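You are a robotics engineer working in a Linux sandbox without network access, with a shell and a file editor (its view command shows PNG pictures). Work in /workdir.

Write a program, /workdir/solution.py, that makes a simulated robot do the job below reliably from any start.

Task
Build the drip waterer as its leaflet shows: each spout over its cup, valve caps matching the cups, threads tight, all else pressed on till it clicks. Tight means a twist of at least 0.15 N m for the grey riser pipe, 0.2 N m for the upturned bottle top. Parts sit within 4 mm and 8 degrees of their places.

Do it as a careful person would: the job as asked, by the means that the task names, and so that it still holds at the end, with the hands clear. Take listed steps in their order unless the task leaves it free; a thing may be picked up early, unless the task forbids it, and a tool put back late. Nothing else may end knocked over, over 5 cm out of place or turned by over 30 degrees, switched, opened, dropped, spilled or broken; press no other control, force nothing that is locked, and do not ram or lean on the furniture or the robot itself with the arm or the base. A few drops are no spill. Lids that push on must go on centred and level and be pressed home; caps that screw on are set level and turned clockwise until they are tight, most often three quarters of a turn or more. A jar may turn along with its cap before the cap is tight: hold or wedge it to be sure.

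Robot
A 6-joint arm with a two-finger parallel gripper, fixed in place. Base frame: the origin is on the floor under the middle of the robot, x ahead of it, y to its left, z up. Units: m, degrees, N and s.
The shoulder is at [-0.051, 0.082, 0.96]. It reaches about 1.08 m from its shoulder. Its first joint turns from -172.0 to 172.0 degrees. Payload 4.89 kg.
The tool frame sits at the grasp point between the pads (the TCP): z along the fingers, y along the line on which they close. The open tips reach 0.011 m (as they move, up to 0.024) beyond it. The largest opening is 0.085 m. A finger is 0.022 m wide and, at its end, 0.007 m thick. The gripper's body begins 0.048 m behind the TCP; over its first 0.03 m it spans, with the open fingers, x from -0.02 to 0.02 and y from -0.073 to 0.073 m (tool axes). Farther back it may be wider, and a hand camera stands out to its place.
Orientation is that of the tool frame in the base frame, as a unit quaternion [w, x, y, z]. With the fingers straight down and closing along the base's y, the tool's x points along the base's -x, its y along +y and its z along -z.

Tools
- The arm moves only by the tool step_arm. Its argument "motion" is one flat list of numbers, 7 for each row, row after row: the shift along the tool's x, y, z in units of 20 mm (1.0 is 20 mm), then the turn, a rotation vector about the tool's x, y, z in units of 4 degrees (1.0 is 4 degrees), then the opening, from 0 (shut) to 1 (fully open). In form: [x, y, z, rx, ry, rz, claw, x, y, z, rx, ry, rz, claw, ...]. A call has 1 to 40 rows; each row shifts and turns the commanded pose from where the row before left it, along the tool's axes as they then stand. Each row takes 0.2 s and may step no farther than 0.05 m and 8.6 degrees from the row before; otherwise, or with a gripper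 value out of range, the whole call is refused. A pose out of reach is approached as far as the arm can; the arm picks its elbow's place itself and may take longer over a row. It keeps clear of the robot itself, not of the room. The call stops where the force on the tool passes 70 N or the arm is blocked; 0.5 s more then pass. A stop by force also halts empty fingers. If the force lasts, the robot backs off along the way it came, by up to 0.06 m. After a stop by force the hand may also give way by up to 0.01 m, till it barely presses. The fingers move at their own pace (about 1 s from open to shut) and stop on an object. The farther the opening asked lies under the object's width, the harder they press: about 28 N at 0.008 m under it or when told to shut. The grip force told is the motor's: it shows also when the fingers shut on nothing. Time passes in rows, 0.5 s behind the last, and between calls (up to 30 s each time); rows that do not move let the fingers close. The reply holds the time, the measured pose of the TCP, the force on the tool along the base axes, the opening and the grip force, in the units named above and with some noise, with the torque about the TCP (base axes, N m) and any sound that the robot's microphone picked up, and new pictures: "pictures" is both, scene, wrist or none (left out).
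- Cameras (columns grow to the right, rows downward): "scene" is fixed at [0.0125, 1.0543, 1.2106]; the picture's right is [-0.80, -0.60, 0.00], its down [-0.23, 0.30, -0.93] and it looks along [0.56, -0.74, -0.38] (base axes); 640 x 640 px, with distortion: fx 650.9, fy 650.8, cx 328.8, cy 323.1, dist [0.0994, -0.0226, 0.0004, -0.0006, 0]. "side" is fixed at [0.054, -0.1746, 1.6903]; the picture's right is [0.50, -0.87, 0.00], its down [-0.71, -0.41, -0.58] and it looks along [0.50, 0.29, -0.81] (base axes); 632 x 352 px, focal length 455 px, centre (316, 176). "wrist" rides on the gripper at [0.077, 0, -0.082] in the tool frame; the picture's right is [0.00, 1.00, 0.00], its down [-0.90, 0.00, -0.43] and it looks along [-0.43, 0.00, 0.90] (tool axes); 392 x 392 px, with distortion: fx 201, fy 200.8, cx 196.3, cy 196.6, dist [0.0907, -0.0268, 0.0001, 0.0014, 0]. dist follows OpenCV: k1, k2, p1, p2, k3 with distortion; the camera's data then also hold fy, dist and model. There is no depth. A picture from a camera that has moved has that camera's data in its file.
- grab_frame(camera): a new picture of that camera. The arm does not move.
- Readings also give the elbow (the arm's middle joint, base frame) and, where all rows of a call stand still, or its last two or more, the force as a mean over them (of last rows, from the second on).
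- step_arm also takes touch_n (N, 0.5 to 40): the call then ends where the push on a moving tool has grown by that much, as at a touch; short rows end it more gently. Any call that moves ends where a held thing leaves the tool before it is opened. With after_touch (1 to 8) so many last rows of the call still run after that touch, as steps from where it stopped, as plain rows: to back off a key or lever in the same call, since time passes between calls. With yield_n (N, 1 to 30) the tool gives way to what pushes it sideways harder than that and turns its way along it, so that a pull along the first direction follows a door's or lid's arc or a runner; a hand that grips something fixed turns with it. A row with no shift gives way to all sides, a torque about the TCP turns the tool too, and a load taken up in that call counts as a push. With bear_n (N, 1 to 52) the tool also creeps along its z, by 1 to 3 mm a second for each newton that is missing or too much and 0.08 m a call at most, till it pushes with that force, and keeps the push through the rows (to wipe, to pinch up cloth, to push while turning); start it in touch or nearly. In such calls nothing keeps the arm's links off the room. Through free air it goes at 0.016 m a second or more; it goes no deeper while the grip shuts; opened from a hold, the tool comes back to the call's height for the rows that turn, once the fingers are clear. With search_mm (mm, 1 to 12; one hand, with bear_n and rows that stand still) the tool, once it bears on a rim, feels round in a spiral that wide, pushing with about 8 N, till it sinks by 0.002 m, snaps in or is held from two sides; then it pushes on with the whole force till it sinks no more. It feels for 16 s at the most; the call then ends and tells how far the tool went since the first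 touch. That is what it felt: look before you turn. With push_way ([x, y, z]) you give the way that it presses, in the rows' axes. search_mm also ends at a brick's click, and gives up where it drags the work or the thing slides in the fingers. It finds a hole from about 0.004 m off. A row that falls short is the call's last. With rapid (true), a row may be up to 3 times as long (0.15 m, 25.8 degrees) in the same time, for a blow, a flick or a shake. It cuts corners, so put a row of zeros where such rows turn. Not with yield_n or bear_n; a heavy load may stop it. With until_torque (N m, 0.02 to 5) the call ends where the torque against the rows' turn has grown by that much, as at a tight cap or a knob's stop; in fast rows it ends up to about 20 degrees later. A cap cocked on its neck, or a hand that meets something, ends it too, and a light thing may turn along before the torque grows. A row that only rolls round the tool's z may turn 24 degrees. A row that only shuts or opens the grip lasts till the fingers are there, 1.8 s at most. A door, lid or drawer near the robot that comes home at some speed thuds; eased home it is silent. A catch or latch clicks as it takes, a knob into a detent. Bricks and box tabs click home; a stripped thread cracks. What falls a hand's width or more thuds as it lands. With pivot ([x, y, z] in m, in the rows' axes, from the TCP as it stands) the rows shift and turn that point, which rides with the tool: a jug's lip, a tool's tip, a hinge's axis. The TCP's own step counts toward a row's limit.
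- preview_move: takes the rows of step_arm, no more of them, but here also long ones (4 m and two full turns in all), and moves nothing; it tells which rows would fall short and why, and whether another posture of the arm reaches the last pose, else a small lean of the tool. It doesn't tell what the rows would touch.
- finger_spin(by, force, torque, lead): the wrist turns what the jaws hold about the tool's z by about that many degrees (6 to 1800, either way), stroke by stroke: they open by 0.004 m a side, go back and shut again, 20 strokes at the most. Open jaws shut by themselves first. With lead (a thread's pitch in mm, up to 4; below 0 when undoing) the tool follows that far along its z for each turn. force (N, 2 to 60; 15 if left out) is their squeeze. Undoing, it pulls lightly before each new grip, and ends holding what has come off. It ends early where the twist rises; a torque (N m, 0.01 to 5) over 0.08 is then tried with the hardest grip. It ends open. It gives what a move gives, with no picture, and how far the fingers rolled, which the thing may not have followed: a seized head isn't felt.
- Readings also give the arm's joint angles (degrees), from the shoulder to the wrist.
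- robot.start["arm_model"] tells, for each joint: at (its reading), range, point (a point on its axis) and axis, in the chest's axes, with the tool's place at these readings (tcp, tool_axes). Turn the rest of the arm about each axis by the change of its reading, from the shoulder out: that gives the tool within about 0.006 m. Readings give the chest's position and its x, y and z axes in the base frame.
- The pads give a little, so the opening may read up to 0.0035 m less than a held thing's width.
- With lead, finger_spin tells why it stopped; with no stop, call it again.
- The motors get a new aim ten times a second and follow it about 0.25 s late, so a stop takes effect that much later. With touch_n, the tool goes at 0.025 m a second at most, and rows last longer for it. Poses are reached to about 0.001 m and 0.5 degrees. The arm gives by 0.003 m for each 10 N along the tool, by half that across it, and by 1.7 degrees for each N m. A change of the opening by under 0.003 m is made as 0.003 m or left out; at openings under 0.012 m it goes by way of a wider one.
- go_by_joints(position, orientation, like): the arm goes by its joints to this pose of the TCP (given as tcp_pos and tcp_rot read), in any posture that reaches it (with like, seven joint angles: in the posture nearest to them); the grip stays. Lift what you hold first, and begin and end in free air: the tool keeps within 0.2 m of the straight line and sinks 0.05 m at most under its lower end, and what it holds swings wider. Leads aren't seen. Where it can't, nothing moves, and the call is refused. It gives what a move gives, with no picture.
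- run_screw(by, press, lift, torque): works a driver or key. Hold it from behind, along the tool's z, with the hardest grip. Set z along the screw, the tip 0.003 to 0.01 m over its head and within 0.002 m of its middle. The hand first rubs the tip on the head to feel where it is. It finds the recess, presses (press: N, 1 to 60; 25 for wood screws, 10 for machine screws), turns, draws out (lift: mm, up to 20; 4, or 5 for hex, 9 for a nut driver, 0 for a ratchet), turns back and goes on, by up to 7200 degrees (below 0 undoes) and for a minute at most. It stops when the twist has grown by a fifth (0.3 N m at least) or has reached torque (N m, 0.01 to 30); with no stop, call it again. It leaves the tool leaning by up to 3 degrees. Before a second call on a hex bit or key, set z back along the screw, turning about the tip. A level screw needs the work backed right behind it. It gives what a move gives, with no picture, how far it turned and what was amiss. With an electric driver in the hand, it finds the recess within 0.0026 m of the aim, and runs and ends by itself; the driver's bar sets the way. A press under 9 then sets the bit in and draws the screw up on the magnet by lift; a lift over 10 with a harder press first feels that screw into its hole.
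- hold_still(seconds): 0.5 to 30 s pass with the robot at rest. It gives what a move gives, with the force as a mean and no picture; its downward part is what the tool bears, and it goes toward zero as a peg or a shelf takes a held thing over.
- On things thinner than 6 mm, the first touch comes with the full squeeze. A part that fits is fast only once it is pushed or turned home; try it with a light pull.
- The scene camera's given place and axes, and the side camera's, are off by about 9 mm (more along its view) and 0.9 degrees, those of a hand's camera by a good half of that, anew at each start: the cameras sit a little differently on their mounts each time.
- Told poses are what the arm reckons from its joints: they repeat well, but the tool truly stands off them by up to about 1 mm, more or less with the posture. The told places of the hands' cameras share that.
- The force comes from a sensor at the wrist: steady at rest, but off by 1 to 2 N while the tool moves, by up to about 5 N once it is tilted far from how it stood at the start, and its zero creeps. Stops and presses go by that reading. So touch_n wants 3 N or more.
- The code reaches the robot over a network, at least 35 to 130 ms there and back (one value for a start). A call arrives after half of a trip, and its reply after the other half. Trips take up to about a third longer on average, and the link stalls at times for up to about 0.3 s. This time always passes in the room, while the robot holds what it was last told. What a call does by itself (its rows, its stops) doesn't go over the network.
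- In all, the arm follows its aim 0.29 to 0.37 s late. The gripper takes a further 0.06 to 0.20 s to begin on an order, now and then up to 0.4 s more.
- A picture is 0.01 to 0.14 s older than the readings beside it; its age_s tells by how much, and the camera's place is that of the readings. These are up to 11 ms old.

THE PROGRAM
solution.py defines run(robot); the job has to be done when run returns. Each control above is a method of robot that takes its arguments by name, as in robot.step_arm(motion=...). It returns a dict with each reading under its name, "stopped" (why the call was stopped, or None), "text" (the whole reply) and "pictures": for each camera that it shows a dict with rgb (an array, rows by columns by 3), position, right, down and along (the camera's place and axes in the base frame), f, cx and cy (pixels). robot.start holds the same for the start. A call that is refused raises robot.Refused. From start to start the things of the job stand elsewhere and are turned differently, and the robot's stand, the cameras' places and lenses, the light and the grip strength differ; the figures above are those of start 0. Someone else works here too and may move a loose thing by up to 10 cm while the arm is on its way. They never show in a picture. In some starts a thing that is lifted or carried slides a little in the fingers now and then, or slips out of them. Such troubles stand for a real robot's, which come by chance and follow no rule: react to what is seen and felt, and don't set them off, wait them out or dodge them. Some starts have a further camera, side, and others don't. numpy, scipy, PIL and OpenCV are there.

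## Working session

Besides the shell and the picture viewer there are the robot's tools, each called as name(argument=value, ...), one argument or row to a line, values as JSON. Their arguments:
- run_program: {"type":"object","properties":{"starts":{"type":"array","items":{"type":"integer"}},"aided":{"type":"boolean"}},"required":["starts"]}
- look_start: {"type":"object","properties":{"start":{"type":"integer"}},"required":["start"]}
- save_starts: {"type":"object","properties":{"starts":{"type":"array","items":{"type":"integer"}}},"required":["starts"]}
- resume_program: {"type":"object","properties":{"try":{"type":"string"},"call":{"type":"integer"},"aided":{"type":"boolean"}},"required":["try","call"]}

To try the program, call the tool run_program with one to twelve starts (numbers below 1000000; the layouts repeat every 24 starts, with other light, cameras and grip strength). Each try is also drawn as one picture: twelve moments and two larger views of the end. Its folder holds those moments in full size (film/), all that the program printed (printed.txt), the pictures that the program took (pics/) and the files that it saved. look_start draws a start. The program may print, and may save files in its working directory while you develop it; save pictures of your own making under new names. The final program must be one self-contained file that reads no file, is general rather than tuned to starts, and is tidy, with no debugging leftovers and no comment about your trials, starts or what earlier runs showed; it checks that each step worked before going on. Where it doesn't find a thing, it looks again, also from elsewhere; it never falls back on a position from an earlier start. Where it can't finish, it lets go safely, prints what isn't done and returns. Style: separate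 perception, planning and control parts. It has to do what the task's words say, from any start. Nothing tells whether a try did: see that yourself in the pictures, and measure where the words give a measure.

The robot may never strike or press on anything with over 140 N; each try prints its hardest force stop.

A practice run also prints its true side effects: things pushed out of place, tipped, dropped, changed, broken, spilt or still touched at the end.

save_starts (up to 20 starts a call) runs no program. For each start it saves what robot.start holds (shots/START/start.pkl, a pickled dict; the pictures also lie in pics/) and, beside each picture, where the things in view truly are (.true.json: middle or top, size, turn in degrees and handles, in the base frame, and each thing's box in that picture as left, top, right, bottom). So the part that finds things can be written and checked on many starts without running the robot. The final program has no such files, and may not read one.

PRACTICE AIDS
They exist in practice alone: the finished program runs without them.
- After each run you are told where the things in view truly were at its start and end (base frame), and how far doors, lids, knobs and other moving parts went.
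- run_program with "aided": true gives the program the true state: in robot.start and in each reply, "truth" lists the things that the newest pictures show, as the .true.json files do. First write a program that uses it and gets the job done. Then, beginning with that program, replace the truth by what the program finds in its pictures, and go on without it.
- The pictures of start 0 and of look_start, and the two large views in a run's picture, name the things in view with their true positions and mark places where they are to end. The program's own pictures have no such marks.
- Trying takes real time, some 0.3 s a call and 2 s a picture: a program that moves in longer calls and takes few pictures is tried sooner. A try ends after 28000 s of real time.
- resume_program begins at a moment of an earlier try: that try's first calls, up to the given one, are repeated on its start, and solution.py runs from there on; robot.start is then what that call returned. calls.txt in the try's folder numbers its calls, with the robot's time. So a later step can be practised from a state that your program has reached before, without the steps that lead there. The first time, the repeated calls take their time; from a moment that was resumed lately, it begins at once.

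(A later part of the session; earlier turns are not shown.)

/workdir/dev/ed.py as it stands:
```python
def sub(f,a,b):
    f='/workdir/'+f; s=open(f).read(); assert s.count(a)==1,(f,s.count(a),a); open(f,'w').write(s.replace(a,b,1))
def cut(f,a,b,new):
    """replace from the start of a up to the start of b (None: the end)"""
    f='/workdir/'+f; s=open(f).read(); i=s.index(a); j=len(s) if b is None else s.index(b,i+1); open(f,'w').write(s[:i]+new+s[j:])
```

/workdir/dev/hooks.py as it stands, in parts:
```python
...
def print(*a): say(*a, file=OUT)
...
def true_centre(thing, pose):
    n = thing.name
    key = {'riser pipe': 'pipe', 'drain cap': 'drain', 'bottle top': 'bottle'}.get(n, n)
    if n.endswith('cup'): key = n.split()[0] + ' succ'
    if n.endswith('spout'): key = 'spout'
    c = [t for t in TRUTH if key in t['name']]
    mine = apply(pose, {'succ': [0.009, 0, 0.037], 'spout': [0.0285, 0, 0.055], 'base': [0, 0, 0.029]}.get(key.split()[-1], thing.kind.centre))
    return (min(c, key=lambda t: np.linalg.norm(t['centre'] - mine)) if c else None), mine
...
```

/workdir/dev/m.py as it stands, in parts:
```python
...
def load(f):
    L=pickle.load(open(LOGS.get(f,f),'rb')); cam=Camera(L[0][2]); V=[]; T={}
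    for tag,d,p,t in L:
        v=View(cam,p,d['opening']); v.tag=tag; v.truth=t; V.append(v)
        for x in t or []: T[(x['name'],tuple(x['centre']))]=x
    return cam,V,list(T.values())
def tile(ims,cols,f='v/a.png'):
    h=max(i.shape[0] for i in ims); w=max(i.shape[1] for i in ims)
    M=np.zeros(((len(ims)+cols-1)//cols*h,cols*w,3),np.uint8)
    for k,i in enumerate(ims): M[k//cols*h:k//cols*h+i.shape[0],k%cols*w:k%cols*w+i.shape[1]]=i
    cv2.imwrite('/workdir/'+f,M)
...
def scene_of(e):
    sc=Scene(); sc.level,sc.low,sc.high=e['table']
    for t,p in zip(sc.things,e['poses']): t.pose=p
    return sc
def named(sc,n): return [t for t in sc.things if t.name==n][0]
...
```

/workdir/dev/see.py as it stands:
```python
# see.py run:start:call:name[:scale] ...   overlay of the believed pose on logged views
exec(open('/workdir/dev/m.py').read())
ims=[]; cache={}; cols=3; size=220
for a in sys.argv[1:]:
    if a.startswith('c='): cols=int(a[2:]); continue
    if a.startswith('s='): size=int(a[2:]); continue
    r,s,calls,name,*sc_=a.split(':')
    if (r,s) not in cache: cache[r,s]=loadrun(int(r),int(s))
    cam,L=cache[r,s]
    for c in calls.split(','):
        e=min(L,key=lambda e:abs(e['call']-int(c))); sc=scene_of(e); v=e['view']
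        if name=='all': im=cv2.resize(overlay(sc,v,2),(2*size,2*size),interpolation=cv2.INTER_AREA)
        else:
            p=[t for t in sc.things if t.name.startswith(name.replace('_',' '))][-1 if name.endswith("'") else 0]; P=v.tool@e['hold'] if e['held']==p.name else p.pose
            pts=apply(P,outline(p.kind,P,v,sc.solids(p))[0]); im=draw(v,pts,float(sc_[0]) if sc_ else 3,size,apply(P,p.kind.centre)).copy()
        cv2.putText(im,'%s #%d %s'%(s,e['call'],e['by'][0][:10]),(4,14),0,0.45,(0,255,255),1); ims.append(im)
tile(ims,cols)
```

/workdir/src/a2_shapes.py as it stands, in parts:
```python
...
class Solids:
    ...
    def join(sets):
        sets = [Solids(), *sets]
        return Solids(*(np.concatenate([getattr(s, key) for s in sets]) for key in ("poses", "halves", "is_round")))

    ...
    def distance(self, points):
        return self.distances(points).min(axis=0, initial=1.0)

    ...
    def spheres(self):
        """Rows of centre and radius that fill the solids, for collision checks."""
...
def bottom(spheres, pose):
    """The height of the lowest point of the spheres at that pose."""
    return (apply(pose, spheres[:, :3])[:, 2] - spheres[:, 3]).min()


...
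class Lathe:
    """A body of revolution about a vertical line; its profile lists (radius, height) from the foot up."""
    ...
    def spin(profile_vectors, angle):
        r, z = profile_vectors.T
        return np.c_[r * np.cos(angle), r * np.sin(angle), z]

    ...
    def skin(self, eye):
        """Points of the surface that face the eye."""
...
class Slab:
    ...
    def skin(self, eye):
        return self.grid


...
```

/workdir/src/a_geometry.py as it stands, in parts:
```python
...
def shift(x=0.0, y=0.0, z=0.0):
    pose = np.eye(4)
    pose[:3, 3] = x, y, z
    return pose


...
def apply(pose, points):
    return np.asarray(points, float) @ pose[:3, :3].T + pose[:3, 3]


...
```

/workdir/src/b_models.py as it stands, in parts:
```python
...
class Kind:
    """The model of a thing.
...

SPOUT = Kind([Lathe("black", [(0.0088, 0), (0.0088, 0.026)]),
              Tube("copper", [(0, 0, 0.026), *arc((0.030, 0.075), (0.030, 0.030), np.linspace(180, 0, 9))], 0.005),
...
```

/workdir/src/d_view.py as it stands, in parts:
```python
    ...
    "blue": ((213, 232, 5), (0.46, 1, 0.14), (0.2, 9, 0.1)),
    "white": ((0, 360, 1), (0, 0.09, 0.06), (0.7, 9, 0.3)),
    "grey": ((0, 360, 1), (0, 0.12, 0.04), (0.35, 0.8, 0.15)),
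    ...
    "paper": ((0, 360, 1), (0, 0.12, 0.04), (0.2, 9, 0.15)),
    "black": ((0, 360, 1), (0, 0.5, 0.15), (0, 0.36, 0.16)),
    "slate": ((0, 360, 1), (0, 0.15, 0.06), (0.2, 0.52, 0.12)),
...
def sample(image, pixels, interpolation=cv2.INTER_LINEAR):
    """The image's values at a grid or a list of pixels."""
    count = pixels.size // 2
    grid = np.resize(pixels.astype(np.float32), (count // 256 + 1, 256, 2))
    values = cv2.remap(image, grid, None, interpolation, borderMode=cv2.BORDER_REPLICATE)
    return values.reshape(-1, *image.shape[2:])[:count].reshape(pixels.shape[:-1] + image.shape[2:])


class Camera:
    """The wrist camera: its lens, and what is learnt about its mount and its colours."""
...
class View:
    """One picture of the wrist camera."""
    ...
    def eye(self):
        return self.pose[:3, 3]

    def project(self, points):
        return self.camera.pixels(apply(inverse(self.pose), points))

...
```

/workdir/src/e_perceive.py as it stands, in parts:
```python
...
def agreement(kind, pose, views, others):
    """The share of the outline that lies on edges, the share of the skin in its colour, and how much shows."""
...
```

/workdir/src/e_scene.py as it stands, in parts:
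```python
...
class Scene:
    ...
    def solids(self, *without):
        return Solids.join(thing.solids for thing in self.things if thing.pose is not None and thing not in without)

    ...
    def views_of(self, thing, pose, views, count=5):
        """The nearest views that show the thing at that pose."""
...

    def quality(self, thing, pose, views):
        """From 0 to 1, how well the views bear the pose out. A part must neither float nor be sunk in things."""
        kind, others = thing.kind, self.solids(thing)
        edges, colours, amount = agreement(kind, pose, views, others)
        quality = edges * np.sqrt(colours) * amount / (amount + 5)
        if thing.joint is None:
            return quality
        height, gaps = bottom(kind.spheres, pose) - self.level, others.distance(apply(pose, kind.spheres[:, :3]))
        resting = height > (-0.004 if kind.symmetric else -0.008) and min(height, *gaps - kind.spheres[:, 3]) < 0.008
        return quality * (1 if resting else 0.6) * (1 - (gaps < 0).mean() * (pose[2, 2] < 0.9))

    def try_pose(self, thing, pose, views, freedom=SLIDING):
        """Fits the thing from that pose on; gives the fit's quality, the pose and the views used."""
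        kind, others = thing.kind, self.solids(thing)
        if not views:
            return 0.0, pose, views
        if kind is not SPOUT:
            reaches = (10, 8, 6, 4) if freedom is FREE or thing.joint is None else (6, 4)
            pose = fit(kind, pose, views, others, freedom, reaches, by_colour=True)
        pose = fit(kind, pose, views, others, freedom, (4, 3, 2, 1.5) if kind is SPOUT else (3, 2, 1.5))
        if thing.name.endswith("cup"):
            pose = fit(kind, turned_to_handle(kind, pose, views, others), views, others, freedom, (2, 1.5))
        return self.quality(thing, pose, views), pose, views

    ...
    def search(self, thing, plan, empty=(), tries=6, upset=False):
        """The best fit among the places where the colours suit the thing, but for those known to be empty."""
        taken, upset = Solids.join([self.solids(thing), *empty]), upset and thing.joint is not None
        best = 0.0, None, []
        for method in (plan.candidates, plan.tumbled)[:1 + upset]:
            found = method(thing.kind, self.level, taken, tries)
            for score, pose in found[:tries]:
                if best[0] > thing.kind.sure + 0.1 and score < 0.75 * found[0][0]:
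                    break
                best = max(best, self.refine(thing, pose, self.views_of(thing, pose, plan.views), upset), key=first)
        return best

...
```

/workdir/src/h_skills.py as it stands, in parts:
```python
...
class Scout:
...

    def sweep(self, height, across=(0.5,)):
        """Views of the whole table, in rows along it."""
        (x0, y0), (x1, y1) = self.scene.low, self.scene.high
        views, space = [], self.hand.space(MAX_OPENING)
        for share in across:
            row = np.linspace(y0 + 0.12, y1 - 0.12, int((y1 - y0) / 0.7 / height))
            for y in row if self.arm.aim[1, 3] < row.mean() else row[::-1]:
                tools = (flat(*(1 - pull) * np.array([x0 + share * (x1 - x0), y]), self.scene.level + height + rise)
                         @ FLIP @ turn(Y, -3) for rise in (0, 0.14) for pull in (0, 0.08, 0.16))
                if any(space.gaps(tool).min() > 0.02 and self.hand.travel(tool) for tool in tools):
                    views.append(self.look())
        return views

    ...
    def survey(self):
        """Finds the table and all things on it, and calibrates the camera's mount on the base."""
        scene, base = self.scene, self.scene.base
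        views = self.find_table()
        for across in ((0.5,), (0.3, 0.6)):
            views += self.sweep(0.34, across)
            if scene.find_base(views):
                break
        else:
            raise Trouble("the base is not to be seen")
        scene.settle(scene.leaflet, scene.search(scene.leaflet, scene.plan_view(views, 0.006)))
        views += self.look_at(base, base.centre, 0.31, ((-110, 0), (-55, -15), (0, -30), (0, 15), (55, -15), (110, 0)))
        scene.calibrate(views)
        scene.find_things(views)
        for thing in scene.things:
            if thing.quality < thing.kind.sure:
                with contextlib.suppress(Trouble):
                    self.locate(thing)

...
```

View /workdir/v/a.png

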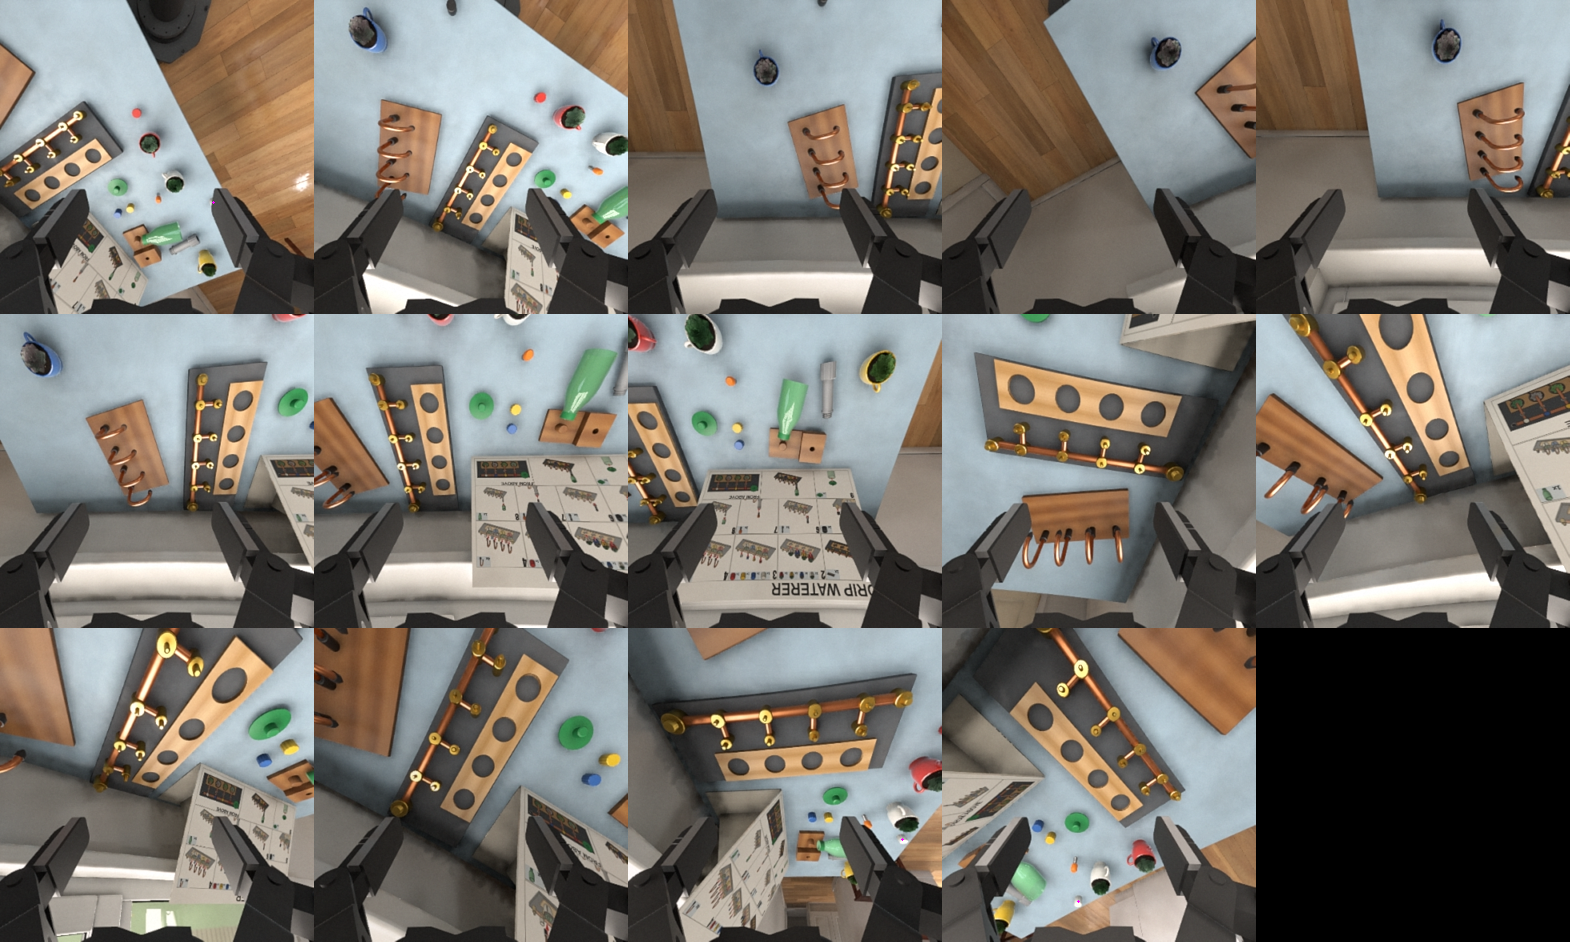

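```bash
cd /workdir; cat > /tmp/q.py <<'EOF'
exec(open('/workdir/dev/m.py').read())
exec(open('/workdir/dev/hooks.py').read().split('def true_centre')[1].join(['def true_centre','']).split('class Spy')[0])
for f in sorted(glob.glob('runs/027_*/log.pkl')+glob.glob('runs/023_*/log.pkl')):
    L=pickle.load(open(f,'rb')); n=[i for i,e in enumerate(L) if e['poses'][4] is not None][0]; L=L[:n+1]
    cam=Camera(L[0]['picture']); V=[View(cam,e['picture'],e['opening']) for e in L[:n]]; cam.correction=L[n]['correction']
    TRUTH=[t for e in L[:n] for t in e['truth']]; sc=scene_of(L[n]); out=[]
    for name in ('white valve cap','drain cap'):
        p=named(sc,name); t,_=true_centre(p,np.eye(4))
        if t is None: continue
        P=shift(*t['centre'][:2],sc.level); vs=sc.views_of(p,P,V); row=sc.try_pose(p,P,vs); P=row[1]; top=[];side=[]
        for v in vs:
            for c,pts in skin(p.kind,P,v,sc.solids(p)):
                px=v.project(apply(P,pts)); rgb=sample(v.image,px)*sample(v.gains,px/4-0.5); hsv=cv2.cvtColor(rgb.reshape(1,-1,3),cv2.COLOR_RGB2HSV)[0]
                m=pts[:,2]>p.kind.top-1e-4; top+=list(hsv[m]); side+=list(hsv[~m])
        F=lambda a: 'S%.2f V%.2f-%.2f'%(np.median(np.array(a)[:,1]),*np.percentile(np.array(a)[:,2],[20,80])) if len(a) else '-'
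        out.append('%s q%.2f top %s side %s'%(name[:1],row[0],F(top),F(side)))
    print(f[5:16],' | '.join(out),flush=True)
EOF
python /tmp/q.py; sed -n '/^class Lathe/,/^class Slab/p' src/a2_shapes.py
```

```text
023_start0/ w q0.79 top S0.01 V0.98-1.00 side S0.05 V0.65-0.80 | d q0.81 top S0.07 V0.26-0.33 side S0.23 V0.23-0.34
023_start17 w q0.77 top S0.01 V0.99-1.01 side S0.05 V0.59-0.83 | d q0.71 top S0.06 V0.36-0.45 side S0.22 V0.16-0.29
023_start18 w q0.81 top S0.03 V1.00-1.03 side S0.05 V0.59-0.81 | d q0.82 top S0.05 V0.26-0.34 side S0.22 V0.20-0.30
023_start19 w q0.69 top S0.03 V0.93-1.01 side S0.05 V0.62-0.81 | d q0.75 top S0.06 V0.27-0.40 side S0.23 V0.20-0.32
023_start21 w q0.77 top S0.08 V0.95-1.02 side S0.07 V0.57-0.82 | d q0.58 top S0.04 V0.46-0.54 side S0.19 V0.20-0.34
023_start22 w q0.71 top S0.03 V0.96-1.01 side S0.09 V0.49-0.69 | d q0.75 top S0.07 V0.28-0.35 side S0.21 V0.19-0.29
023_start29 w q0.73 top S0.03 V0.92-0.97 side S0.06 V0.58-0.79 | d q0.73 top S0.06 V0.27-0.44 side S0.20 V0.27-0.38
023_start3/ w q0.76 top S0.02 V1.05-1.08 side S0.06 V0.48-0.80 | d q0.82 top S0.09 V0.26-0.27 side -
023_start36 w q0.75 top S0.07 V0.96-0.98 side S0.05 V0.68-0.84 | d q0.66 top S0.04 V0.25-0.31 side S0.19 V0.21-0.39
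023_start4/ w q0.76 top S0.02 V0.91-0.98 side S0.06 V0.61-0.81 | d q0.74 top S0.07 V0.26-0.40 side S0.23 V0.21-0.40
027_start19 w q0.70 top S0.03 V0.94-1.01 side S0.05 V0.61-0.81 | d q0.75 top S0.06 V0.27-0.40 side S0.23 V0.20-0.33
027_start73 w q0.73 top S0.01 V0.96-1.01 side S0.05 V0.64-0.83 | d q0.60 top S0.05 V0.44-0.52 side S0.23 V0.16-0.32
027_start74 w q0.72 top S0.01 V1.05-1.14 side S0.09 V0.46-0.59 | d q0.81 top S0.07 V0.25-0.32 side S0.22 V0.20-0.34
027_start77 w q0.73 top S0.01 V0.97-0.99 side S0.07 V0.56-0.78 | d q0.79 top S0.07 V0.28-0.38 side S0.21 V0.25-0.36
027_start78 w q0.59 top S0.11 V0.96-1.03 side S0.10 V0.50-0.67 | d q0.54 top S0.03 V0.45-0.55 side S0.12 V0.17-0.36
027_start79 w q0.63 top S0.02 V1.04-1.10 side S0.12 V0.46-0.55 | d q0.77 top S0.06 V0.25-0.30 side S0.20 V0.21-0.34
027_start81 w q0.66 top S0.11 V0.96-0.98 side S0.07 V0.53-0.77 | d q0.79 top S0.07 V0.27-0.39 side S0.20 V0.20-0.35
027_start82 w q0.69 top S0.01 V1.06-1.14 side S0.14 V0.47-0.64 | d q0.55 top S0.08 V0.41-0.50 side S0.24 V0.19-0.41
027_start85 w q0.78 top S0.06 V0.95-0.98 side S0.05 V0.65-0.83 | d q0.81 top S0.07 V0.28-0.34 side S0.18 V0.25-0.38
027_start87 w q0.75 top S0.02 V0.98-1.00 side S0.06 V0.55-0.80 | d q0.70 top S0.05 V0.38-0.47 side S0.25 V0.18-0.31
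027_start92 w q0.76 top S0.08 V0.95-1.00 side S0.07 V0.59-0.79 | d q0.78 top S0.05 V0.23-0.25 side -
027_start95 w q0.76 top S0.01 V0.95-0.99 side S0.08 V0.54-0.72 | d q0.72 top S0.07 V0.31-0.46 side S0.27 V0.18-0.31
class Lathe:
    """A body of revolution about a vertical line; its profile lists (radius, height) from the foot up."""

    def __init__(self, colour, profile, at=(0.0, 0.0), trust=1.0):
        self.colour, self.origin, self.trust = colour, np.array([*at, 0.0]), trust
        self.profile = p = np.array([(0, profile[0][1]), *profile, (0, profile[-1][1])], float)
        step = np.diff(p, axis=0)
        self.lengths = np.linalg.norm(step, axis=1)
        self.normals = np.c_[step[:, 1], -step[:, 0]] / self.lengths[:, None]
        self.solids = Solids.join(rod(self.origin + a[1] * Z, self.origin + b[1] * Z, max(a[0], b[0]) * 0.7
                                      + min(a[0], b[0]) * 0.3) for a, b in zip(p, p[1:]) if b[1] > a[1])
        counts = np.ceil(self.lengths / 0.004).astype(int)
        self.face = np.repeat(np.arange(len(step)), counts)
        self.samples = np.concatenate([a + d * ((np.arange(n) + 0.5) / n)[:, None]
                                       for a, d, n in zip(p, step, counts)])

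    @staticmethod
    def spin(profile_vectors, angle):
        r, z = profile_vectors.T
        return np.c_[r * np.cos(angle), r * np.sin(angle), z]

    def unhidden(self, points, eye):
        probes = points[:, None] + unit(eye - points)[:, None] * np.geomspace(0.002, 0.12, 16)[:, None]
        r, z = self.profile[1:-1].T
        wall = np.interp(probes[..., 2], z + 1e-7 * np.arange(len(z)), r, left=0, right=0)
        return (np.hypot(probes[..., 0], probes[..., 1]) + 0.0005 > wall).all(axis=1)

    def outline(self, eye):
        """Points, tangents (anticlockwise as the eye sees them) and weights of the silhouette and the sharp rims."""
        eye = eye - self.origin
        distance, bearing = np.hypot(eye[0], eye[1]) + 1e-9, np.arctan2(eye[1], eye[0])
        normal = self.normals[self.face]
        cosine = ((self.samples - [0, eye[2]]) * normal).sum(axis=1) / (np.maximum(normal[:, 0], 1e-3) * distance)
        on = (np.abs(cosine) < 0.97) & (normal[:, 0] > 0.2)
        parts = []
        for side in (1, -1):
            angle = bearing + side * np.arccos(cosine[on])
            parts.append((self.spin(self.samples[on], angle), side * self.spin(normal[on, ::-1] * [-1, 1], angle),
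                          np.ones(on.sum())))
        for (r, z), below, above in zip(self.profile[1:-1], self.normals, self.normals[1:]):
            if below[0] * above[1] <= below[1] * above[0]:
                continue
            angle = np.linspace(0, 2 * np.pi, int(np.clip(r / 0.0005, 10, 44)), endpoint=False)
            facing = [n[0] * (distance * np.cos(angle - bearing) - r) + n[1] * (eye[2] - z) > 0 for n in (below, above)]
            weight = (facing[0] != facing[1]) + 0.4 * (facing[0] & facing[1]) * (below @ above < 0.7)
            parts.append((self.spin(np.array([[r, z]] * len(angle)), angle),
                          np.c_[-np.sin(angle), np.cos(angle), 0 * angle] * (2 * facing[1] - 1)[:, None], weight))
        points, tangents, weights = (np.concatenate(column) for column in zip(*parts))
        keep = weights > 0
        keep[keep] = self.unhidden(points[keep], eye)
        return points[keep] + self.origin, tangents[keep], weights[keep] * self.trust

    def skin(self, eye):
        """Points of the surface that face the eye."""
        eye = eye - self.origin
        rows = np.repeat(np.arange(len(self.face)), 5)
        angle = np.arctan2(eye[1], eye[0]) + np.tile([-2.4, -0.8, 0, 0.8, 2.4], len(self.face))
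        points, normals = self.spin(self.samples[rows], angle), self.spin(self.normals[self.face[rows]], angle)
        points = points[(normals * unit(eye - points)).sum(axis=1) > 0.4]
        return points[self.unhidden(points, eye)] + self.origin


class Slab:
```

```bash
cd /workdir; python - <<'EOF'
exec(open('dev/ed.py').read())
sub('src/d_view.py','"white": ((0, 360, 1), (0, 0.09, 0.06), (0.7, 9, 0.3)),','"white": ((0, 360, 1), (0, 0.11, 0.05), (0.6, 9, 0.3)),')
sub('src/d_view.py','"black": ((0, 360, 1), (0, 0.5, 0.15), (0, 0.36, 0.16)),','"black": ((0, 360, 1), (0, 0.5, 0.15), (0, 0.36, 0.22)),')
sub('src/b_models.py','''SPOUT = Kind(''','''CAP_WALL = Lathe.spin(np.tile([[0.008, 0.004], [0.008, 0.016]], (8, 1)), np.arange(16) * np.pi / 8)
SPOUT = Kind(''')
cut('src/e_scene.py','    def quality(self','    def try_pose','''    def roominess(self, thing, pose):
        """From 0 to 1, how free of other things a part would be. Upright parts other than caps may stand in things."""
        is_cap = thing.name.endswith("cap")
        if thing.joint is None or not is_cap and pose[2, 2] > 0.9:
            return 1.0
        core = CAP_WALL if is_cap else thing.kind.spheres[:, :3]
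        return (self.solids(thing).distance(apply(pose, core)) > 0).mean() ** 2

    def quality(self, thing, pose, views):
        """From 0 to 1, how well the views bear the pose out. A part must neither float nor be sunk in things."""
        kind, others = thing.kind, self.solids(thing)
        edges, colours, amount = agreement(kind, pose, views, others)
        quality = edges * np.sqrt(colours) * amount / (amount + 5)
        if thing.joint is None:
            return quality
        height, gaps = bottom(kind.spheres, pose) - self.level, others.distance(apply(pose, kind.spheres[:, :3]))
        resting = height > (-0.004 if kind.symmetric else -0.008) and min(height, *gaps - kind.spheres[:, 3]) < 0.008
        return quality * (1 if resting else 0.6) * self.roominess(thing, pose)

''')
sub('src/e_scene.py','''            found = method(thing.kind, self.level, taken, tries)
''','''            found = sorted(((score * self.roominess(thing, pose), pose)
                            for score, pose in method(thing.kind, self.level, taken, 3 * tries)), key=first, reverse=True)
''')
sub('src/h_skills.py',"def sweep(self, height, across=(0.5,)):","def sweep(self, height, across=(0.3, 0.6)):")
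sub('src/h_skills.py',"for across in ((0.5,), (0.3, 0.6)):","for across in ((0.3, 0.6), (0.45, 0.8)):")
EOF
python dev/t10.py 27:92:white_valve 27:78:white_valve 27:78:drain | head -50; awk '/===== riser/{p=1} p' runs/027_start95/debug.txt | grep -v "checked\|ends" | cut -c1-210 | head -130
```

```text
27:92:white_valve table [ 0.215 -0.225] [0.835 1.025]
true [0.259, 0.703, 0.73] 2 0.81 (np.float64(0.8852542870324294), np.float32(0.9082279), np.float64(76.8))
   0.64 [ 0.824 -0.216] 0.24 [  0.25   0.99 115.2 ]
   0.6 [0.629 0.489] 0.07 [  0.55   0.9  122.6 ]
   0.56 [0.626 0.618] 0.07 [ 0.53  0.56 93.8 ]
   0.54 [0.626 0.573] 0.06 [ 0.5   0.51 90.8 ]
   0.54 [0.626 0.546] 0.07 [ 0.51  0.51 90.8 ]
   0.53 [0.629 0.744] 0.07 [ 0.52  0.92 87.  ]
   0.5 [0.626 0.714] 0.08 [ 0.5   0.69 89.4 ]
   0.41 [ 0.788 -0.219] 0.24 [  0.25   0.99 114.8 ]
   0.4 [0.461 0.822] 0.02 [ 0.81  0.83 18.8 ]
   0.4 [0.734 1.017] 0.13 [ 0.14  1.   38.4 ]
   0.4 [0.623 1.02 ] 0.21 [  0.31   0.5  100.2 ]
   0.39 [0.629 0.669] 0.11 [ 0.6  1.  90.6]
27:78:white_valve table [ 0.415 -0.325] [1.035 0.925]
true [0.586, 0.603, 0.73] 3 0.72 (np.float64(0.7500984158958965), np.float32(0.72300684), np.float64(114.79999999999998))
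   0.91 [0.586 0.605] 0.72 [  0.87   0.74 114.4 ]
   0.65 [0.826 0.518] 0.07 [ 0.45  0.69 93.  ]
   0.63 [0.832 0.389] 0.09 [  0.53   0.91 114.6 ]
   0.62 [ 1.024 -0.316] 0.18 [  0.18   0.99 145.4 ]
   0.55 [0.826 0.614] 0.05 [ 0.46  0.72 56.8 ]
   0.53 [0.841 0.665] 0.11 [ 0.73  0.7  13.8 ]
   0.53 [0.826 0.425] 0.19 [  0.35   0.74 171.  ]
   0.51 [0.967 0.917] 0.14 [ 0.15  1.   38.4 ]
   0.44 [0.841 0.797] 0.28 [ 0.72  1.   22.2 ]
   0.43 [0.844 0.227] 0.31 [  0.48   0.43 188.4 ]
   0.43 [0.715 0.896] 0.13 [ 0.24  0.37 67.8 ]
   0.43 [0.958 0.869] 0.0 [0. 0. 0.]
27:78:drain table [ 0.415 -0.325] [1.035 0.925]
true [0.838, 0.227, 0.73] 5 0.62 (np.float64(0.747782452626082), np.float32(0.53938884), np.float64(170.0))
   0.63 [ 0.625 -0.064] 0.01 [ 0.53  0.75 47.  ]
   0.61 [0.835 0.227] 0.62 [  0.88   0.52 169.6 ]
   0.6 [0.856 0.647] 0.0 [0. 0. 0.]
   0.6 [0.727 0.695] 0.14 [ 0.51  0.86 68.  ]
   0.6 [ 0.682 -0.085] 0.01 [ 0.55  0.5  56.  ]
   0.59 [ 0.739 -0.106] 0.01 [ 0.5   0.38 30.6 ]
   0.57 [0.844 0.602] 0.06 [ 0.57  0.7  27.2 ]
   0.54 [0.817 0.653] 0.29 [  0.54   0.73 102.2 ]
   0.53 [0.43  0.917] 0.37 [ 0.47  0.73 58.6 ]
   0.52 [ 0.796 -0.13 ] 0.0 [ 0.61  0.47 34.  ]
   0.52 [0.922 0.107] 0.0 [ 0.97  1.   18.  ]
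   0.47 [0.781 0.917] 0.3 [ 0.52  0.39 65.  ]
  888s #500 ===== riser pipe
  901s #509 confirm riser pipe 0.69 moved [0.0011 0.0007 0.    ] ERR [-0.3  0.5 -1.1] tilt 93/93
  907s #511 grasp (0.074, 0.004, 0.008, -55, inf) 7.981583394212066e-09
  907s #512 check riser pipe [0. 0. 0.] ERR [-0.3  0.5 -1.1] tilt 93/93
  914s #519 TEXT stopped in row 14: the held thing left the tool; the commanded pose is now the measured one
riser pipe: it slipped out of the fingers
  921s #520 ===== riser pipe
  934s #529 confirm riser pipe 0.34 moved [-0.0492  0.0111  0.0021] ERR [ -4.3 -17.5   2.2] tilt 93/94
  934s #529 searched for riser pipe 0.67 [[0.22, 0.974, -0.047], [0.688, 0.333, 0.737]]
  949s #538 confirm riser pipe 0.65 moved [-0.0001  0.0001  0.    ] ERR [-0.4 -0.2 -0.1] tilt 93/94
  954s #540 grasp (0.056, 0.004, 0.008, -55, inf) 337.8518204047472
  954s #541 check riser pipe [0. 0. 0.] ERR [-0.4 -0.2 -0.1] tilt 93/94
  970s #549 check base [0. 0. 0.] ERR [-0.3  0.2 -1. ] tilt 0/0 yaw -0.0
  977s #551 lowered [1.3 0.5 8.8] [-1.2, 1.7, 2.7]
  982s #554 lowered [ 0.1 -0.6  6.3] [-2.1, -1.8, 0.7]
  998s #561 stroke 11 0.4 over seat 5.9 -0.07 [-0.14, 0.12, 0.02] [1.1, 6.8, 5.3]
  1005s #565 TEXT stopped in row 8: the torque grew by the amount asked; the commanded pose is now the measured one
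  1037s #589 twists [ 0.16  0.17  0.13  0.12  0.15  0.14  0.14  0.14  0.14  0.12  0.15  0.18  0.16  0.16  0.12  0.13  0.14  0.13  0.13  0.1   0.14  0.13 -0.01  0.16]
  1037s #589 stroke 11 0.2 over seat 5.7 -0.13 [-0.2, 0.09, 0.03] [-6.7, 1.9, -0.2]
  1049s #593 stroke 11 0.5 over seat 5.2 -0.09 [0.28, 0.08, 0.02] [-3.9, 1.1, 5.2]
  1056s #597 TEXT stopped in row 9: the torque grew by the amount asked; the commanded pose is now the measured one
  1085s #619 twists [0.07 0.09 0.07 0.06 0.09 0.07 0.1  0.05 0.08 0.09 0.13 0.11 0.11 0.07 0.08 0.1  0.1  0.12 0.11 0.08 0.09 0.44]
  1085s #619 stroke 11 0.0 over seat 5.2 -0.1 [0.52, -1.62, 0.34] [-8.0, -0.5, 0.7]
  1092s #622 stroke 11 -0.4 over seat 5.6 0.06 [-0.3, -0.16, -0.14] [1.1, -2.3, 3.4]
  1103s #626 stroke 11 0.0 over seat 5.6 0.0 [-0.13, 0.19, -0.17] [-2.3, -6.5, 3.3]
  1113s #630 stroke 11 -0.5 over seat 6.1 -0.01 [-0.53, 0.18, -0.16] [-6.4, -8.5, 3.2]
  1123s #634 stroke 11 -0.3 over seat 6.4 -0.05 [-0.15, 0.05, -0.14] [-11.9, -11.7, 2.8]
  1133s #638 stroke 11 -0.9 over seat 7.3 -0.05 [-0.47, -0.1, -0.15] [-3.1, -3.1, 2.7]
  1143s #642 stroke 11 0.1 over seat 7.2 -0.04 [-0.33, 0.16, -0.12] [-3.4, -1.1, 3.7]
  1152s #646 stroke 11 -0.2 over seat 7.4 -0.06 [-0.36, 0.0, -0.11] [-2.6, -1.3, 2.1]
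  1161s #650 stroke 11 0.2 over seat 7.2 -0.04 [-0.48, -0.2, -0.12] [-0.3, -2.3, 4.1]
riser pipe: its thread is cocked
  1167s #653 ===== riser pipe
  1180s #662 confirm riser pipe 0.58 moved [-0.001  -0.0005  0.0005] ERR [-0.3 -0.5  0.7] tilt 0/0
  1192s #667 stroke 11 0.5 over seat 7.1 -0.09 [0.15, -0.1, -0.01] [2.2, 2.2, 3.3]
  1199s #671 TEXT stopped in row 5: the torque grew by the amount asked; the commanded pose is now the measured one
  1244s #707 twists [0.03 0.05 0.11 0.07 0.09 0.08 0.09 0.1  0.12 0.1  0.09 0.14 0.11 0.11 0.11 0.1  0.13 0.11 0.14 0.13 0.13 0.15 0.15 0.13 0.13 0.15 0.11 0.14 0.15 0.12 0.16 0.15 0.18 0.16 0.17 0.58]
  1244s #707 stroke 11 0.3 over seat 6.8 -0.1 [-0.09, -1.25, 0.48] [-13.3, 1.1, 1.1]
  1251s #710 stroke 11 -0.5 over seat 7.3 0.05 [-0.57, -0.05, -0.15] [-5.8, -8.5, 3.5]
  1261s #714 stroke 11 -1.1 over seat 8.4 -0.01 [-0.55, -0.13, -0.11] [-1.0, -4.4, 2.8]
  1270s #718 stroke 11 0.2 over seat 8.2 -0.02 [-0.58, -0.2, -0.13] [-1.1, -4.4, 3.3]
  1280s #722 stroke 11 0.2 over seat 8.0 -0.07 [-0.71, -0.25, -0.12] [0.5, -4.5, 3.1]
  1290s #726 stroke 11 0.4 over seat 7.6 -0.01 [-0.64, -0.18, -0.13] [-0.7, -3.5, 3.1]
  1300s #730 stroke 11 0.2 over seat 7.4 -0.04 [-0.72, -0.36, -0.14] [0.6, -5.2, 2.5]
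  1310s #734 stroke 11 -0.1 over seat 7.5 -0.03 [-0.61, -0.13, -0.09] [0.3, -4.1, 2.6]
  1319s #738 stroke 11 0.2 over seat 7.3 -0.04 [-0.71, -0.24, -0.14] [0.1, -4.6, 2.2]
riser pipe: its thread is cocked
  1326s #741 ===== riser pipe
  1338s #750 confirm riser pipe 0.6 moved [ 0.0016 -0.0003  0.0003] ERR [-0.7  0.1  0.7] tilt 0/0
  1351s #755 stroke 11 0.4 over seat 7.2 -0.1 [-0.04, 0.14, 0.03] [2.6, 2.6, 5.5]
  1358s #759 TEXT stopped in row 7: the torque grew by the amount asked; the commanded pose is now the measured one
  1393s #787 twists [0.07 0.1  0.12 0.11 0.1  0.11 0.1  0.09 0.09 0.08 0.1  0.11 0.13 0.13 0.13 0.14 0.12 0.14 0.12 0.13 0.14 0.15 0.15 0.14 0.1  0.14 0.13 0.21]
  1393s #787 stroke 11 0.3 over seat 6.9 -0.1 [0.06, -0.28, 0.11] [2.7, 4.3, -2.2]
  1400s #790 stroke 11 -0.5 over seat 7.4 0.1 [-0.09, -0.03, -0.14] [-4.4, -4.6, 2.4]
  1410s #794 stroke 11 -0.8 over seat 8.2 0.01 [-0.4, 0.0, -0.07] [-1.7, -3.8, 2.9]
  1420s #798 stroke 11 -0.2 over seat 8.4 -0.02 [-0.51, -0.02, -0.14] [-3.1, -3.3, 3.4]
  1430s #802 stroke 11 -0.1 over seat 8.5 -0.02 [-0.47, 0.0, -0.1] [-2.9, -2.7, 3.8]
  1440s #806 stroke 11 0.2 over seat 8.3 -0.05 [-0.52, 0.04, -0.13] [-2.9, -2.6, 3.2]
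  1450s #810 stroke 11 -0.4 over seat 8.7 -0.08 [-0.43, -0.02, -0.11] [-2.5, -2.8, 1.6]
  1459s #814 stroke 11 0.0 over seat 8.7 -0.05 [-0.55, 0.0, -0.12] [-0.7, -3.0, 1.8]
  1469s #818 stroke 11 -0.5 over seat 9.2 -0.04 [-0.41, 0.06, -0.11] [-2.6, -3.0, 3.2]
riser pipe: its thread is cocked
  1474s #821 ===== riser pipe
  1487s #830 confirm riser pipe 0.55 moved [-0.0001 -0.0014 -0.0017] ERR [-0.9 -0.3  0.6] tilt 0/0
  1492s #832 grasp (0.074, 0.008, 0.008, -12, inf) 315
  1492s #833 check riser pipe [0. 0. 0.] ERR [-0.9 -0.3  0.6] tilt 0/0
  1501s #841 check base [0. 0. 0.] ERR [-1.3  2.2 -1. ] tilt 0/0 yaw -0.0
  1506s #843 lowered [ 0.7  0.  11.5] [-0.3, 0.3, 1.5]
  1512s #846 lowered [-0.4  0.6 11.3] [-0.6, 0.6, 2.0]
  1516s #849 lowered [ 0.4 -0.6 11.3] [-0.2, 0.4, 1.6]
  1522s #852 lowered [-0.6 -0.8  9.2] [-0.3, -0.7, 1.4]
  1527s #855 lowered [ 1.3 -1.2  6.5] [3.3, -2.7, -3.2]
  1538s #862 TEXT stopped in row 8: the torque grew by the amount asked; the commanded pose is now the measured one
  1552s #871 twists [0.11 0.11 0.12 0.09 0.1  0.07 0.08 0.08 0.08]
  1553s #872 stroke 11 0.4 over seat 6.1 -0.09 [0.03, 0.1, 0.0] [-2.2, 2.8, 5.9]
  1560s #876 TEXT stopped in row 3: the torque grew by the amount asked; the commanded pose is now the measured one
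  1617s #924 twists [0.06 0.1  0.1  0.08 0.09 0.06 0.07 0.11 0.1  0.11 0.09 0.08 0.09 0.12 0.1  0.11 0.09 0.11 0.12 0.1  0.1  0.09 0.09 0.15 0.14 0.1  0.14 0.11 0.13 0.12 0.15 0.13 0.13 0.1  0.13 0.12 0.11 0.17
  1617s #924 stroke 11 0.2 over seat 5.9 -0.11 [-0.17, 0.47, -0.07] [3.6, -1.7, 4.0]
  1627s #928 stroke 11 0.7 over seat 5.2 -0.07 [0.24, -0.12, 0.0] [1.4, -6.8, 4.4]
  1637s #932 stroke 11 0.4 over seat 4.8 -0.1 [-0.4, 0.11, 0.0] [9.2, -15.2, 5.0]
  1644s #936 TEXT stopped in row 2: the torque grew by the amount asked; the commanded pose is now the measured one
  1653s #942 twists [0.03 0.02 0.04 0.04 0.01 0.04]
  1655s #943 stroke 11 0.4 over seat 4.4 -0.09 [-0.56, -0.19, 0.03] [5.8, -11.5, 5.9]
  1666s #947 stroke 11 0.6 over seat 3.8 -0.08 [-0.59, -0.23, -0.02] [10.3, -16.4, 6.2]
  1677s #951 stroke 11 0.5 over seat 3.3 -0.11 [-0.3, -0.11, 0.02] [12.1, -16.7, 5.9]
  1689s #955 stroke 11 0.3 over seat 3.0 -0.12 [-0.14, -0.34, 0.0] [11.9, -14.4, 4.7]
  1700s #959 stroke 11 0.5 over seat 2.5 -0.09 [-0.1, 0.13, -0.02] [7.9, -8.8, 3.9]
  1712s #963 stroke 11 0.5 over seat 2.0 -0.09 [-0.28, -0.12, 0.03] [1.3, -6.4, 4.6]
  1723s #967 stroke 11 0.5 over seat 1.5 -0.09 [0.02, 0.11, -0.01] [2.9, -3.0, 4.9]
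  1730s #971 TEXT stopped in row 7: the torque grew by the amount asked; the commanded pose is now the measured one
  1742s #979 twists [0.03 0.07 0.07 0.09 0.06 0.06 0.06 0.06]
  1743s #980 stroke 11 0.6 over seat 0.9 -0.08 [-0.06, -0.03, 0.03] [-5.8, -1.7, 6.1]
  1750s #984 TEXT stopped in row 11: the torque grew by the amount asked; the commanded pose is now the measured one
  1757s #987 twists [0.19 0.21 0.26]
  1757s #987 stroke 10 0.2 over seat 0.7 -0.07 [-0.06, -0.05, 0.19] [-0.6, 0.2, 0.1]
  1761s #990 check riser pipe [0. 0. 0.] ERR [ 1.4  1.9 -1. ] tilt 0/0
  1761s #990 ===== strainer
  1775s #999 confirm strainer 0.65 moved [-0.0002 -0.0014  0.    ] ERR [-0.4 -0.5 -1.5] tilt 83/83
  1785s #1001 grasp (0.034, 0.002, 0.008, -35, 0.0045) 360.0
  1785s #1002 check strainer [0. 0. 0.] ERR [-0.4 -0.5 -1.5] tilt 83/83
strainer: the fingers did not get hold of it
  1793s #1006 ===== strainer
  1809s #1015 confirm strainer 0.66 moved [0.0085 0.0018 0.    ] ERR [-0.5 -0.2 -1.5] tilt 83/83
  1820s #1017 grasp (0.034, 0.002, 0.008, -35, 0.0045) 360.0
  1820s #1018 check strainer [0. 0. 0.] ERR [-0.5 -0.2 -1.5] tilt 83/83
strainer: the fingers did not get hold of it
  1829s #1022 ===== strainer
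  1845s #1031 confirm strainer 0.66 moved [ 0.0065 -0.0063  0.    ] ERR [-0.4  0.1 -1.5] tilt 83/83
  1859s #1033 grasp (0.034, 0.002, 0.008, 55, 0.0045) 172.0
  1859s #1034 check strainer [0. 0. 0.] ERR [-0.4  0.1 -1.5] tilt 83/83
  1864s #1037 TEXT stopped in row 1: the held thing left the tool; the commanded pose is now the measured one
strainer: the fingers did not get hold of it
  1867s #1038 ===== strainer
  1878s #1047 confirm strainer 0.0 moved [-0.0058 -0.0054  0.    ] ERR [-135.9   -9.6   -1.5] tilt 83/83
  1878s #1047 searched for strainer 0.6 [[-0.676, 0.72, 0.161], [0.669, 0.507, 0.725]]
  1902s #1056 confirm strainer 0.64 moved [-0.     -0.0012 -0.0008] ERR [-0.5 -0.  -1.5] tilt 83/83
  1914s #1058 grasp (0.034, 0.002, 0.004, -55, 0.0045) 360.0
  1914s #1059 check strainer [0. 0. 0.] ERR [-0.5 -0.  -1.5] tilt 83/83
  1922s #1066 TEXT heard: thud | stopped in row 24: the held thing left the tool; the commanded pose is now the measured one
strainer: it slipped out of the fingers
  1931s #1067 ===== strainer
  1944s #1076 confirm strainer 0.2 moved [0.0173 0.0473 0.    ] ERR [-107.3    6.4   -2.5] tilt 83/90
  1944s #1076 searched for strainer 0.59 [[0.868, -0.481, 0.122], [0.891, 0.386, 0.725]]
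  1961s #1085 confirm strainer 0.69 moved [0.0023 0.0032 0.0061] ERR [-1.3 -0.5  0.6] tilt 93/90
strainer: there is no way to take it
  1966s #1086 ===== review
  1979s #1095 ===== strainer
  1990s #1104 confirm strainer 0.64 moved [ 0.0039  0.0028 -0.0067] ERR [ 0.9  0.5 -2.5] tilt 83/90
strainer: there is no way to take it
  1995s #1105 ===== strainer
```

```bash
cd /workdir; ls runs/027_start92 | head; sed -n 66,72p runs/027_start92/calls.txt | cut -c1-400; sed -n 85,91p runs/027_start92/calls.txt | cut -c1-300; echo; sed -n 1002,1008p runs/027_start95/calls.txt | cut -c1-300;  awk '/===== riser/{p=1} p' runs/027_start92/debug.txt | grep -v "checked\|ends" | cut -c1-180 | head -70; python dev/see.py 27:95:1002,1015,1018,1031,1034:strainer:5 27:19:1:strainer c=3 s=250; grep -B6 -A8 "did not get" runs/027_start19/debug.txt | cut -c1-200
```

```text
calls.txt
debug.txt
film
film.png
log.pkl
pics
printed.txt
solution.py
66 104.2 s step_arm
67 107.6 s step_arm
68 109.1 s step_arm
69 112.6 s step_arm
70 113.8 s step_arm
71 115.9 s step_arm
72 116.1 s preview_move
85 137.6 s step_arm
86 141.0 s step_arm
87 142.6 s step_arm
88 144.5 s step_arm
89 146.1 s step_arm
90 148.1 s step_arm
91 148.2 s preview_move

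1002 1784.9 s grab_frame
1003 1786.1 s step_arm
1004 1789.3 s step_arm
1005 1790.9 s step_arm
1006 1793.1 s step_arm
1007 1793.2 s preview_move
1008 1800.8 s step_arm
  1163s #621 ===== riser pipe
  1179s #630 confirm riser pipe 0.72 moved [0.0001 0.0001 0.    ] ERR [-0.1  0.5  0. ] tilt 93/93
  1179s #630 stopover riser pipe [[-0.973, 0.225, -0.047], [0.699, -0.147, 0.738]]
  1187s #632 grasp (0.074, 0.004, 0.008, 90, inf) 179.999999994848
  1187s #633 check riser pipe [0. 0. 0.] ERR [-0.1  0.5  0. ] tilt 93/93
  1223s #644 lowered [ 1.7 -0.4  0.7] [0.7, -0.1, 0.6]
  1239s #655 confirm riser pipe 0.69 moved [-0.0018 -0.0064 -0.0006] ERR [-0.8 -0.4  1. ] tilt 93/94
  1244s #657 grasp (0.074, 0.004, 0.008, 55, inf) -147.9352601058577
  1244s #658 check riser pipe [0. 0. 0.] ERR [-0.8 -0.4  1. ] tilt 93/94
  1263s #667 check base [0. 0. 0.] ERR [ 0.3 -0.4  5.7] tilt 1/0 yaw 0.3
  1270s #669 lowered [0.3 1.4 3.8] [0.4, 0.6, 1.0]
  1277s #672 lowered [ 0.8 -0.8  1.4] [0.1, 0.0, 0.3]
  1296s #679 stroke 11 0.3 over seat 1.2 -0.02 [0.22, 0.03, 0.06] [-1.5, -1.1, 6.5]
  1302s #683 TEXT stopped in row 8: the torque grew by the amount asked; the commanded pose is now the measured one
  1313s #689 twists [0.04 0.07 0.05 0.08 0.07 0.07]
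  1314s #690 stroke 11 0.1 over seat 1.1 -0.04 [0.18, -0.07, 0.04] [-5.3, -3.8, 7.8]
  1321s #694 TEXT stopped in row 7: the torque grew by the amount asked; the commanded pose is now the measured one
  1330s #700 twists [0.07 0.07 0.08 0.06 0.07 0.08]
  1332s #701 stroke 11 0.4 over seat 0.7 -0.05 [0.11, 0.04, 0.04] [-1.2, -1.2, 4.6]
  1344s #705 stroke 11 0.4 over seat 0.3 -0.05 [0.22, -0.18, 0.03] [-2.6, -0.6, 6.1]
  1350s #709 TEXT stopped in row 11: the torque grew by the amount asked; the commanded pose is now the measured one
  1367s #719 twists [0.07 0.09 0.09 0.06 0.1  0.07 0.08 0.08 0.22 0.5 ]
  1367s #719 stroke 11 0.3 over seat -0.0 -0.05 [-0.21, -0.7, 0.45] [-7.2, -2.1, 0.7]
  1371s #722 check riser pipe [0. 0. 0.] ERR [-0.9 -0.5  5.2] tilt 1/0
  1371s #722 ===== strainer
  1385s #731 confirm strainer 0.71 moved [0.0002 0.0002 0.    ] ERR [-0.1 -0.4  0.6] tilt 0/0
  1390s #733 grasp (0.034, 0.002, 0.008, 0, inf) 45
  1390s #734 check strainer [0. 0. 0.] ERR [-0.1 -0.4  0.6] tilt 0/0
  1407s #742 check base [0. 0. 0.] ERR [ 0.3 -0.4  5.7] tilt 1/0 yaw 0.3
  1418s #745 lowered [ 2.   0.1 -3.2] [0.3, 0.5, -0.1]
  1422s #748 check strainer [-1.   0.5  0. ] ERR [-2.  -0.1  5.7] tilt 1/0
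  1422s #748 ===== bottle top
  1436s #757 confirm bottle top 0.75 moved [0.     0.0002 0.    ] 
  1443s #759 grasp (0.085, 0.016, 0.008, 45, inf) 180.0
  1443s #760 check bottle top [0. 0. 0.] 
  1464s #769 check base [ 0.3 -0.4  0. ] ERR [ 0.7 -0.8  5.7] tilt 1/0 yaw -0.0
  1471s #771 lowered [-0.6  0.  23. ] [0.0, -1.4, 0.9]
  1480s #774 lowered [ 2.2 -1.3  5.4] [4.0, -4.4, -0.3]
  1505s #781 stroke 37 1.6 over seat 3.9 -0.01 [-0.05, 0.14, 0.02] [-2.1, 2.3, 5.6]
  1531s #785 stroke 37 1.8 over seat 2.1 -0.02 [0.19, 0.17, 0.0] [1.6, 5.7, 4.3]
  1544s #789 TEXT stopped in row 12: the torque grew by the amount asked; the commanded pose is now the measured one
  1555s #795 twists [0.05 0.04 0.05 0.06 0.04 0.07]
  1560s #796 stroke 37 2.3 over seat -0.2 -0.03 [0.13, -0.19, 0.01] [-0.8, 4.1, 5.5]
  1588s #800 stroke 37 2.3 over seat -2.5 -0.02 [0.23, -0.02, 0.01] [1.8, 8.6, 5.9]
  1613s #804 stroke 37 2.4 over seat -4.9 -0.03 [0.07, -0.12, 0.0] [4.0, 9.3, 5.1]
  1625s #808 TEXT stopped in row 26: the torque grew by the amount asked; the commanded pose is now the measured one
  1656s #827 twists [0.08 0.1  0.14 0.16 0.16 0.17 0.17 0.19 0.2  0.22 0.22 0.24 0.25 0.27 0.27 0.27 0.27 0.27 0.31]
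  1656s #827 stroke 29 1.9 over seat -6.8 -0.02 [0.18, -0.13, 0.29] [-1.8, -1.3, 0.5]
  1660s #830 check bottle top [0. 0. 0.] 
  1660s #830 ===== lid
  1673s #839 confirm lid 0.8 moved [0.0002 0.0002 0.    ] 
  1677s #841 grasp (0.024, 0.008, 0.008, 0, inf) 30
  1677s #842 check lid [0. 0. 0.] 
  1693s #850 check base [0. 0. 0.] ERR [0.3 1.6 5.7] tilt 1/0 yaw 0.3
  1700s #852 lowered [ 0.5  0.3 -1.4] [-0.3, -0.6, 4.5]
  1710s #858 top [ 0.7  0.3 -1.3]
  1713s #859 pushed 22 [0.7367 0.2875 1.0405] []
  1717s #860 pushed 40 [0.7368 0.2876 1.0396] []
  1717s #861 TEXT heard: snap | stops so far: 1, the hardest at 70 N | stopped in row 8: the force on the tool passed its limit at 70 N (the readings are from after the stop); the 
  1719s #861 borne [0.7365 0.2875 1.0355] ['snap'] [-2.7, -1.3, 4.6]
  1719s #862 TEXT stops so far: 1, the hardest at 70 N
  1721s #863 TEXT stops so far: 1, the hardest at 70 N
  1722s #864 check lid None NONE
  1722s #866 TEXT stops so far: 1, the hardest at 70 N
  1726s #869 TEXT stops so far: 1, the hardest at 70 N
  1732s #872 TEXT stops so far: 1, the hardest at 70 N
  1735s #873 confirm lid 0.44 moved [ 0.0031 -0.0024  0.    ] 
  1735s #873 ===== review
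  1735s #875 TEXT stops so far: 1, the hardest at 70 N
  1740s #878 TEXT stops so far: 1, the hardest at 70 N
  1003s #537 check riser pipe [0. 0. 0.] ERR [ 2.1  0.7 -0. ] tilt 0/0
  1003s #537 ===== strainer
  1015s #546 confirm strainer 0.7 moved [ 0.0004 -0.0038  0.0018] ERR [ 2.9 -0.5 -0.5] tilt 83/83
  1030s #548 grasp (0.034, 0.002, 0.008, -35, 0.0045) 360.0
  1030s #549 checked 0.31 0.65 1.6
  1030s #549 check strainer [0. 0. 0.] ERR [ 2.9 -0.5 -0.5] tilt 83/83
strainer: the fingers did not get hold of it
  1037s #553 ===== strainer
  1052s #562 confirm strainer 0.68 moved [-0.0085 -0.0204  0.    ] ERR [ 2.7 -0.6 -0.5] tilt 83/83
  1062s #564 grasp (0.034, 0.002, 0.008, -55, inf) 360.0
  1062s #565 checked 0.59 0.67 0.7
  1062s #565 check strainer [0. 0. 0.] ERR [ 2.7 -0.6 -0.5] tilt 83/83
  1080s #574 check base [0. 0. 0.] ERR [ 1.4  0.9 -0. ] tilt 0/0 yaw -0.2
  1086s #576 lowered [ 0.7 -1.  23.9] [-1.2, 0.8, 0.1]
  1095s #579 lowered [ 0.1  1.3 26.5] [-0.9, 1.1, 0.6]Traceback (most recent call last):
  File "/workdir/dev/see.py", line 15, in <module>
    pts=apply(P,outline(p.kind,P,v,sc.solids(p))[0]); im=draw(v,pts,float(sc_[0]) if sc_ else 3,size,apply(P,p.kind.centre)).copy()
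                ~~~~~~~^^^^^^^^^^^^^^^^^^^^^^^^^
  File "all", line 789, in outline
  File "all", line 774, in visible
  File "all", line 62, in inverse
TypeError: 'NoneType' object is not subscriptable
```

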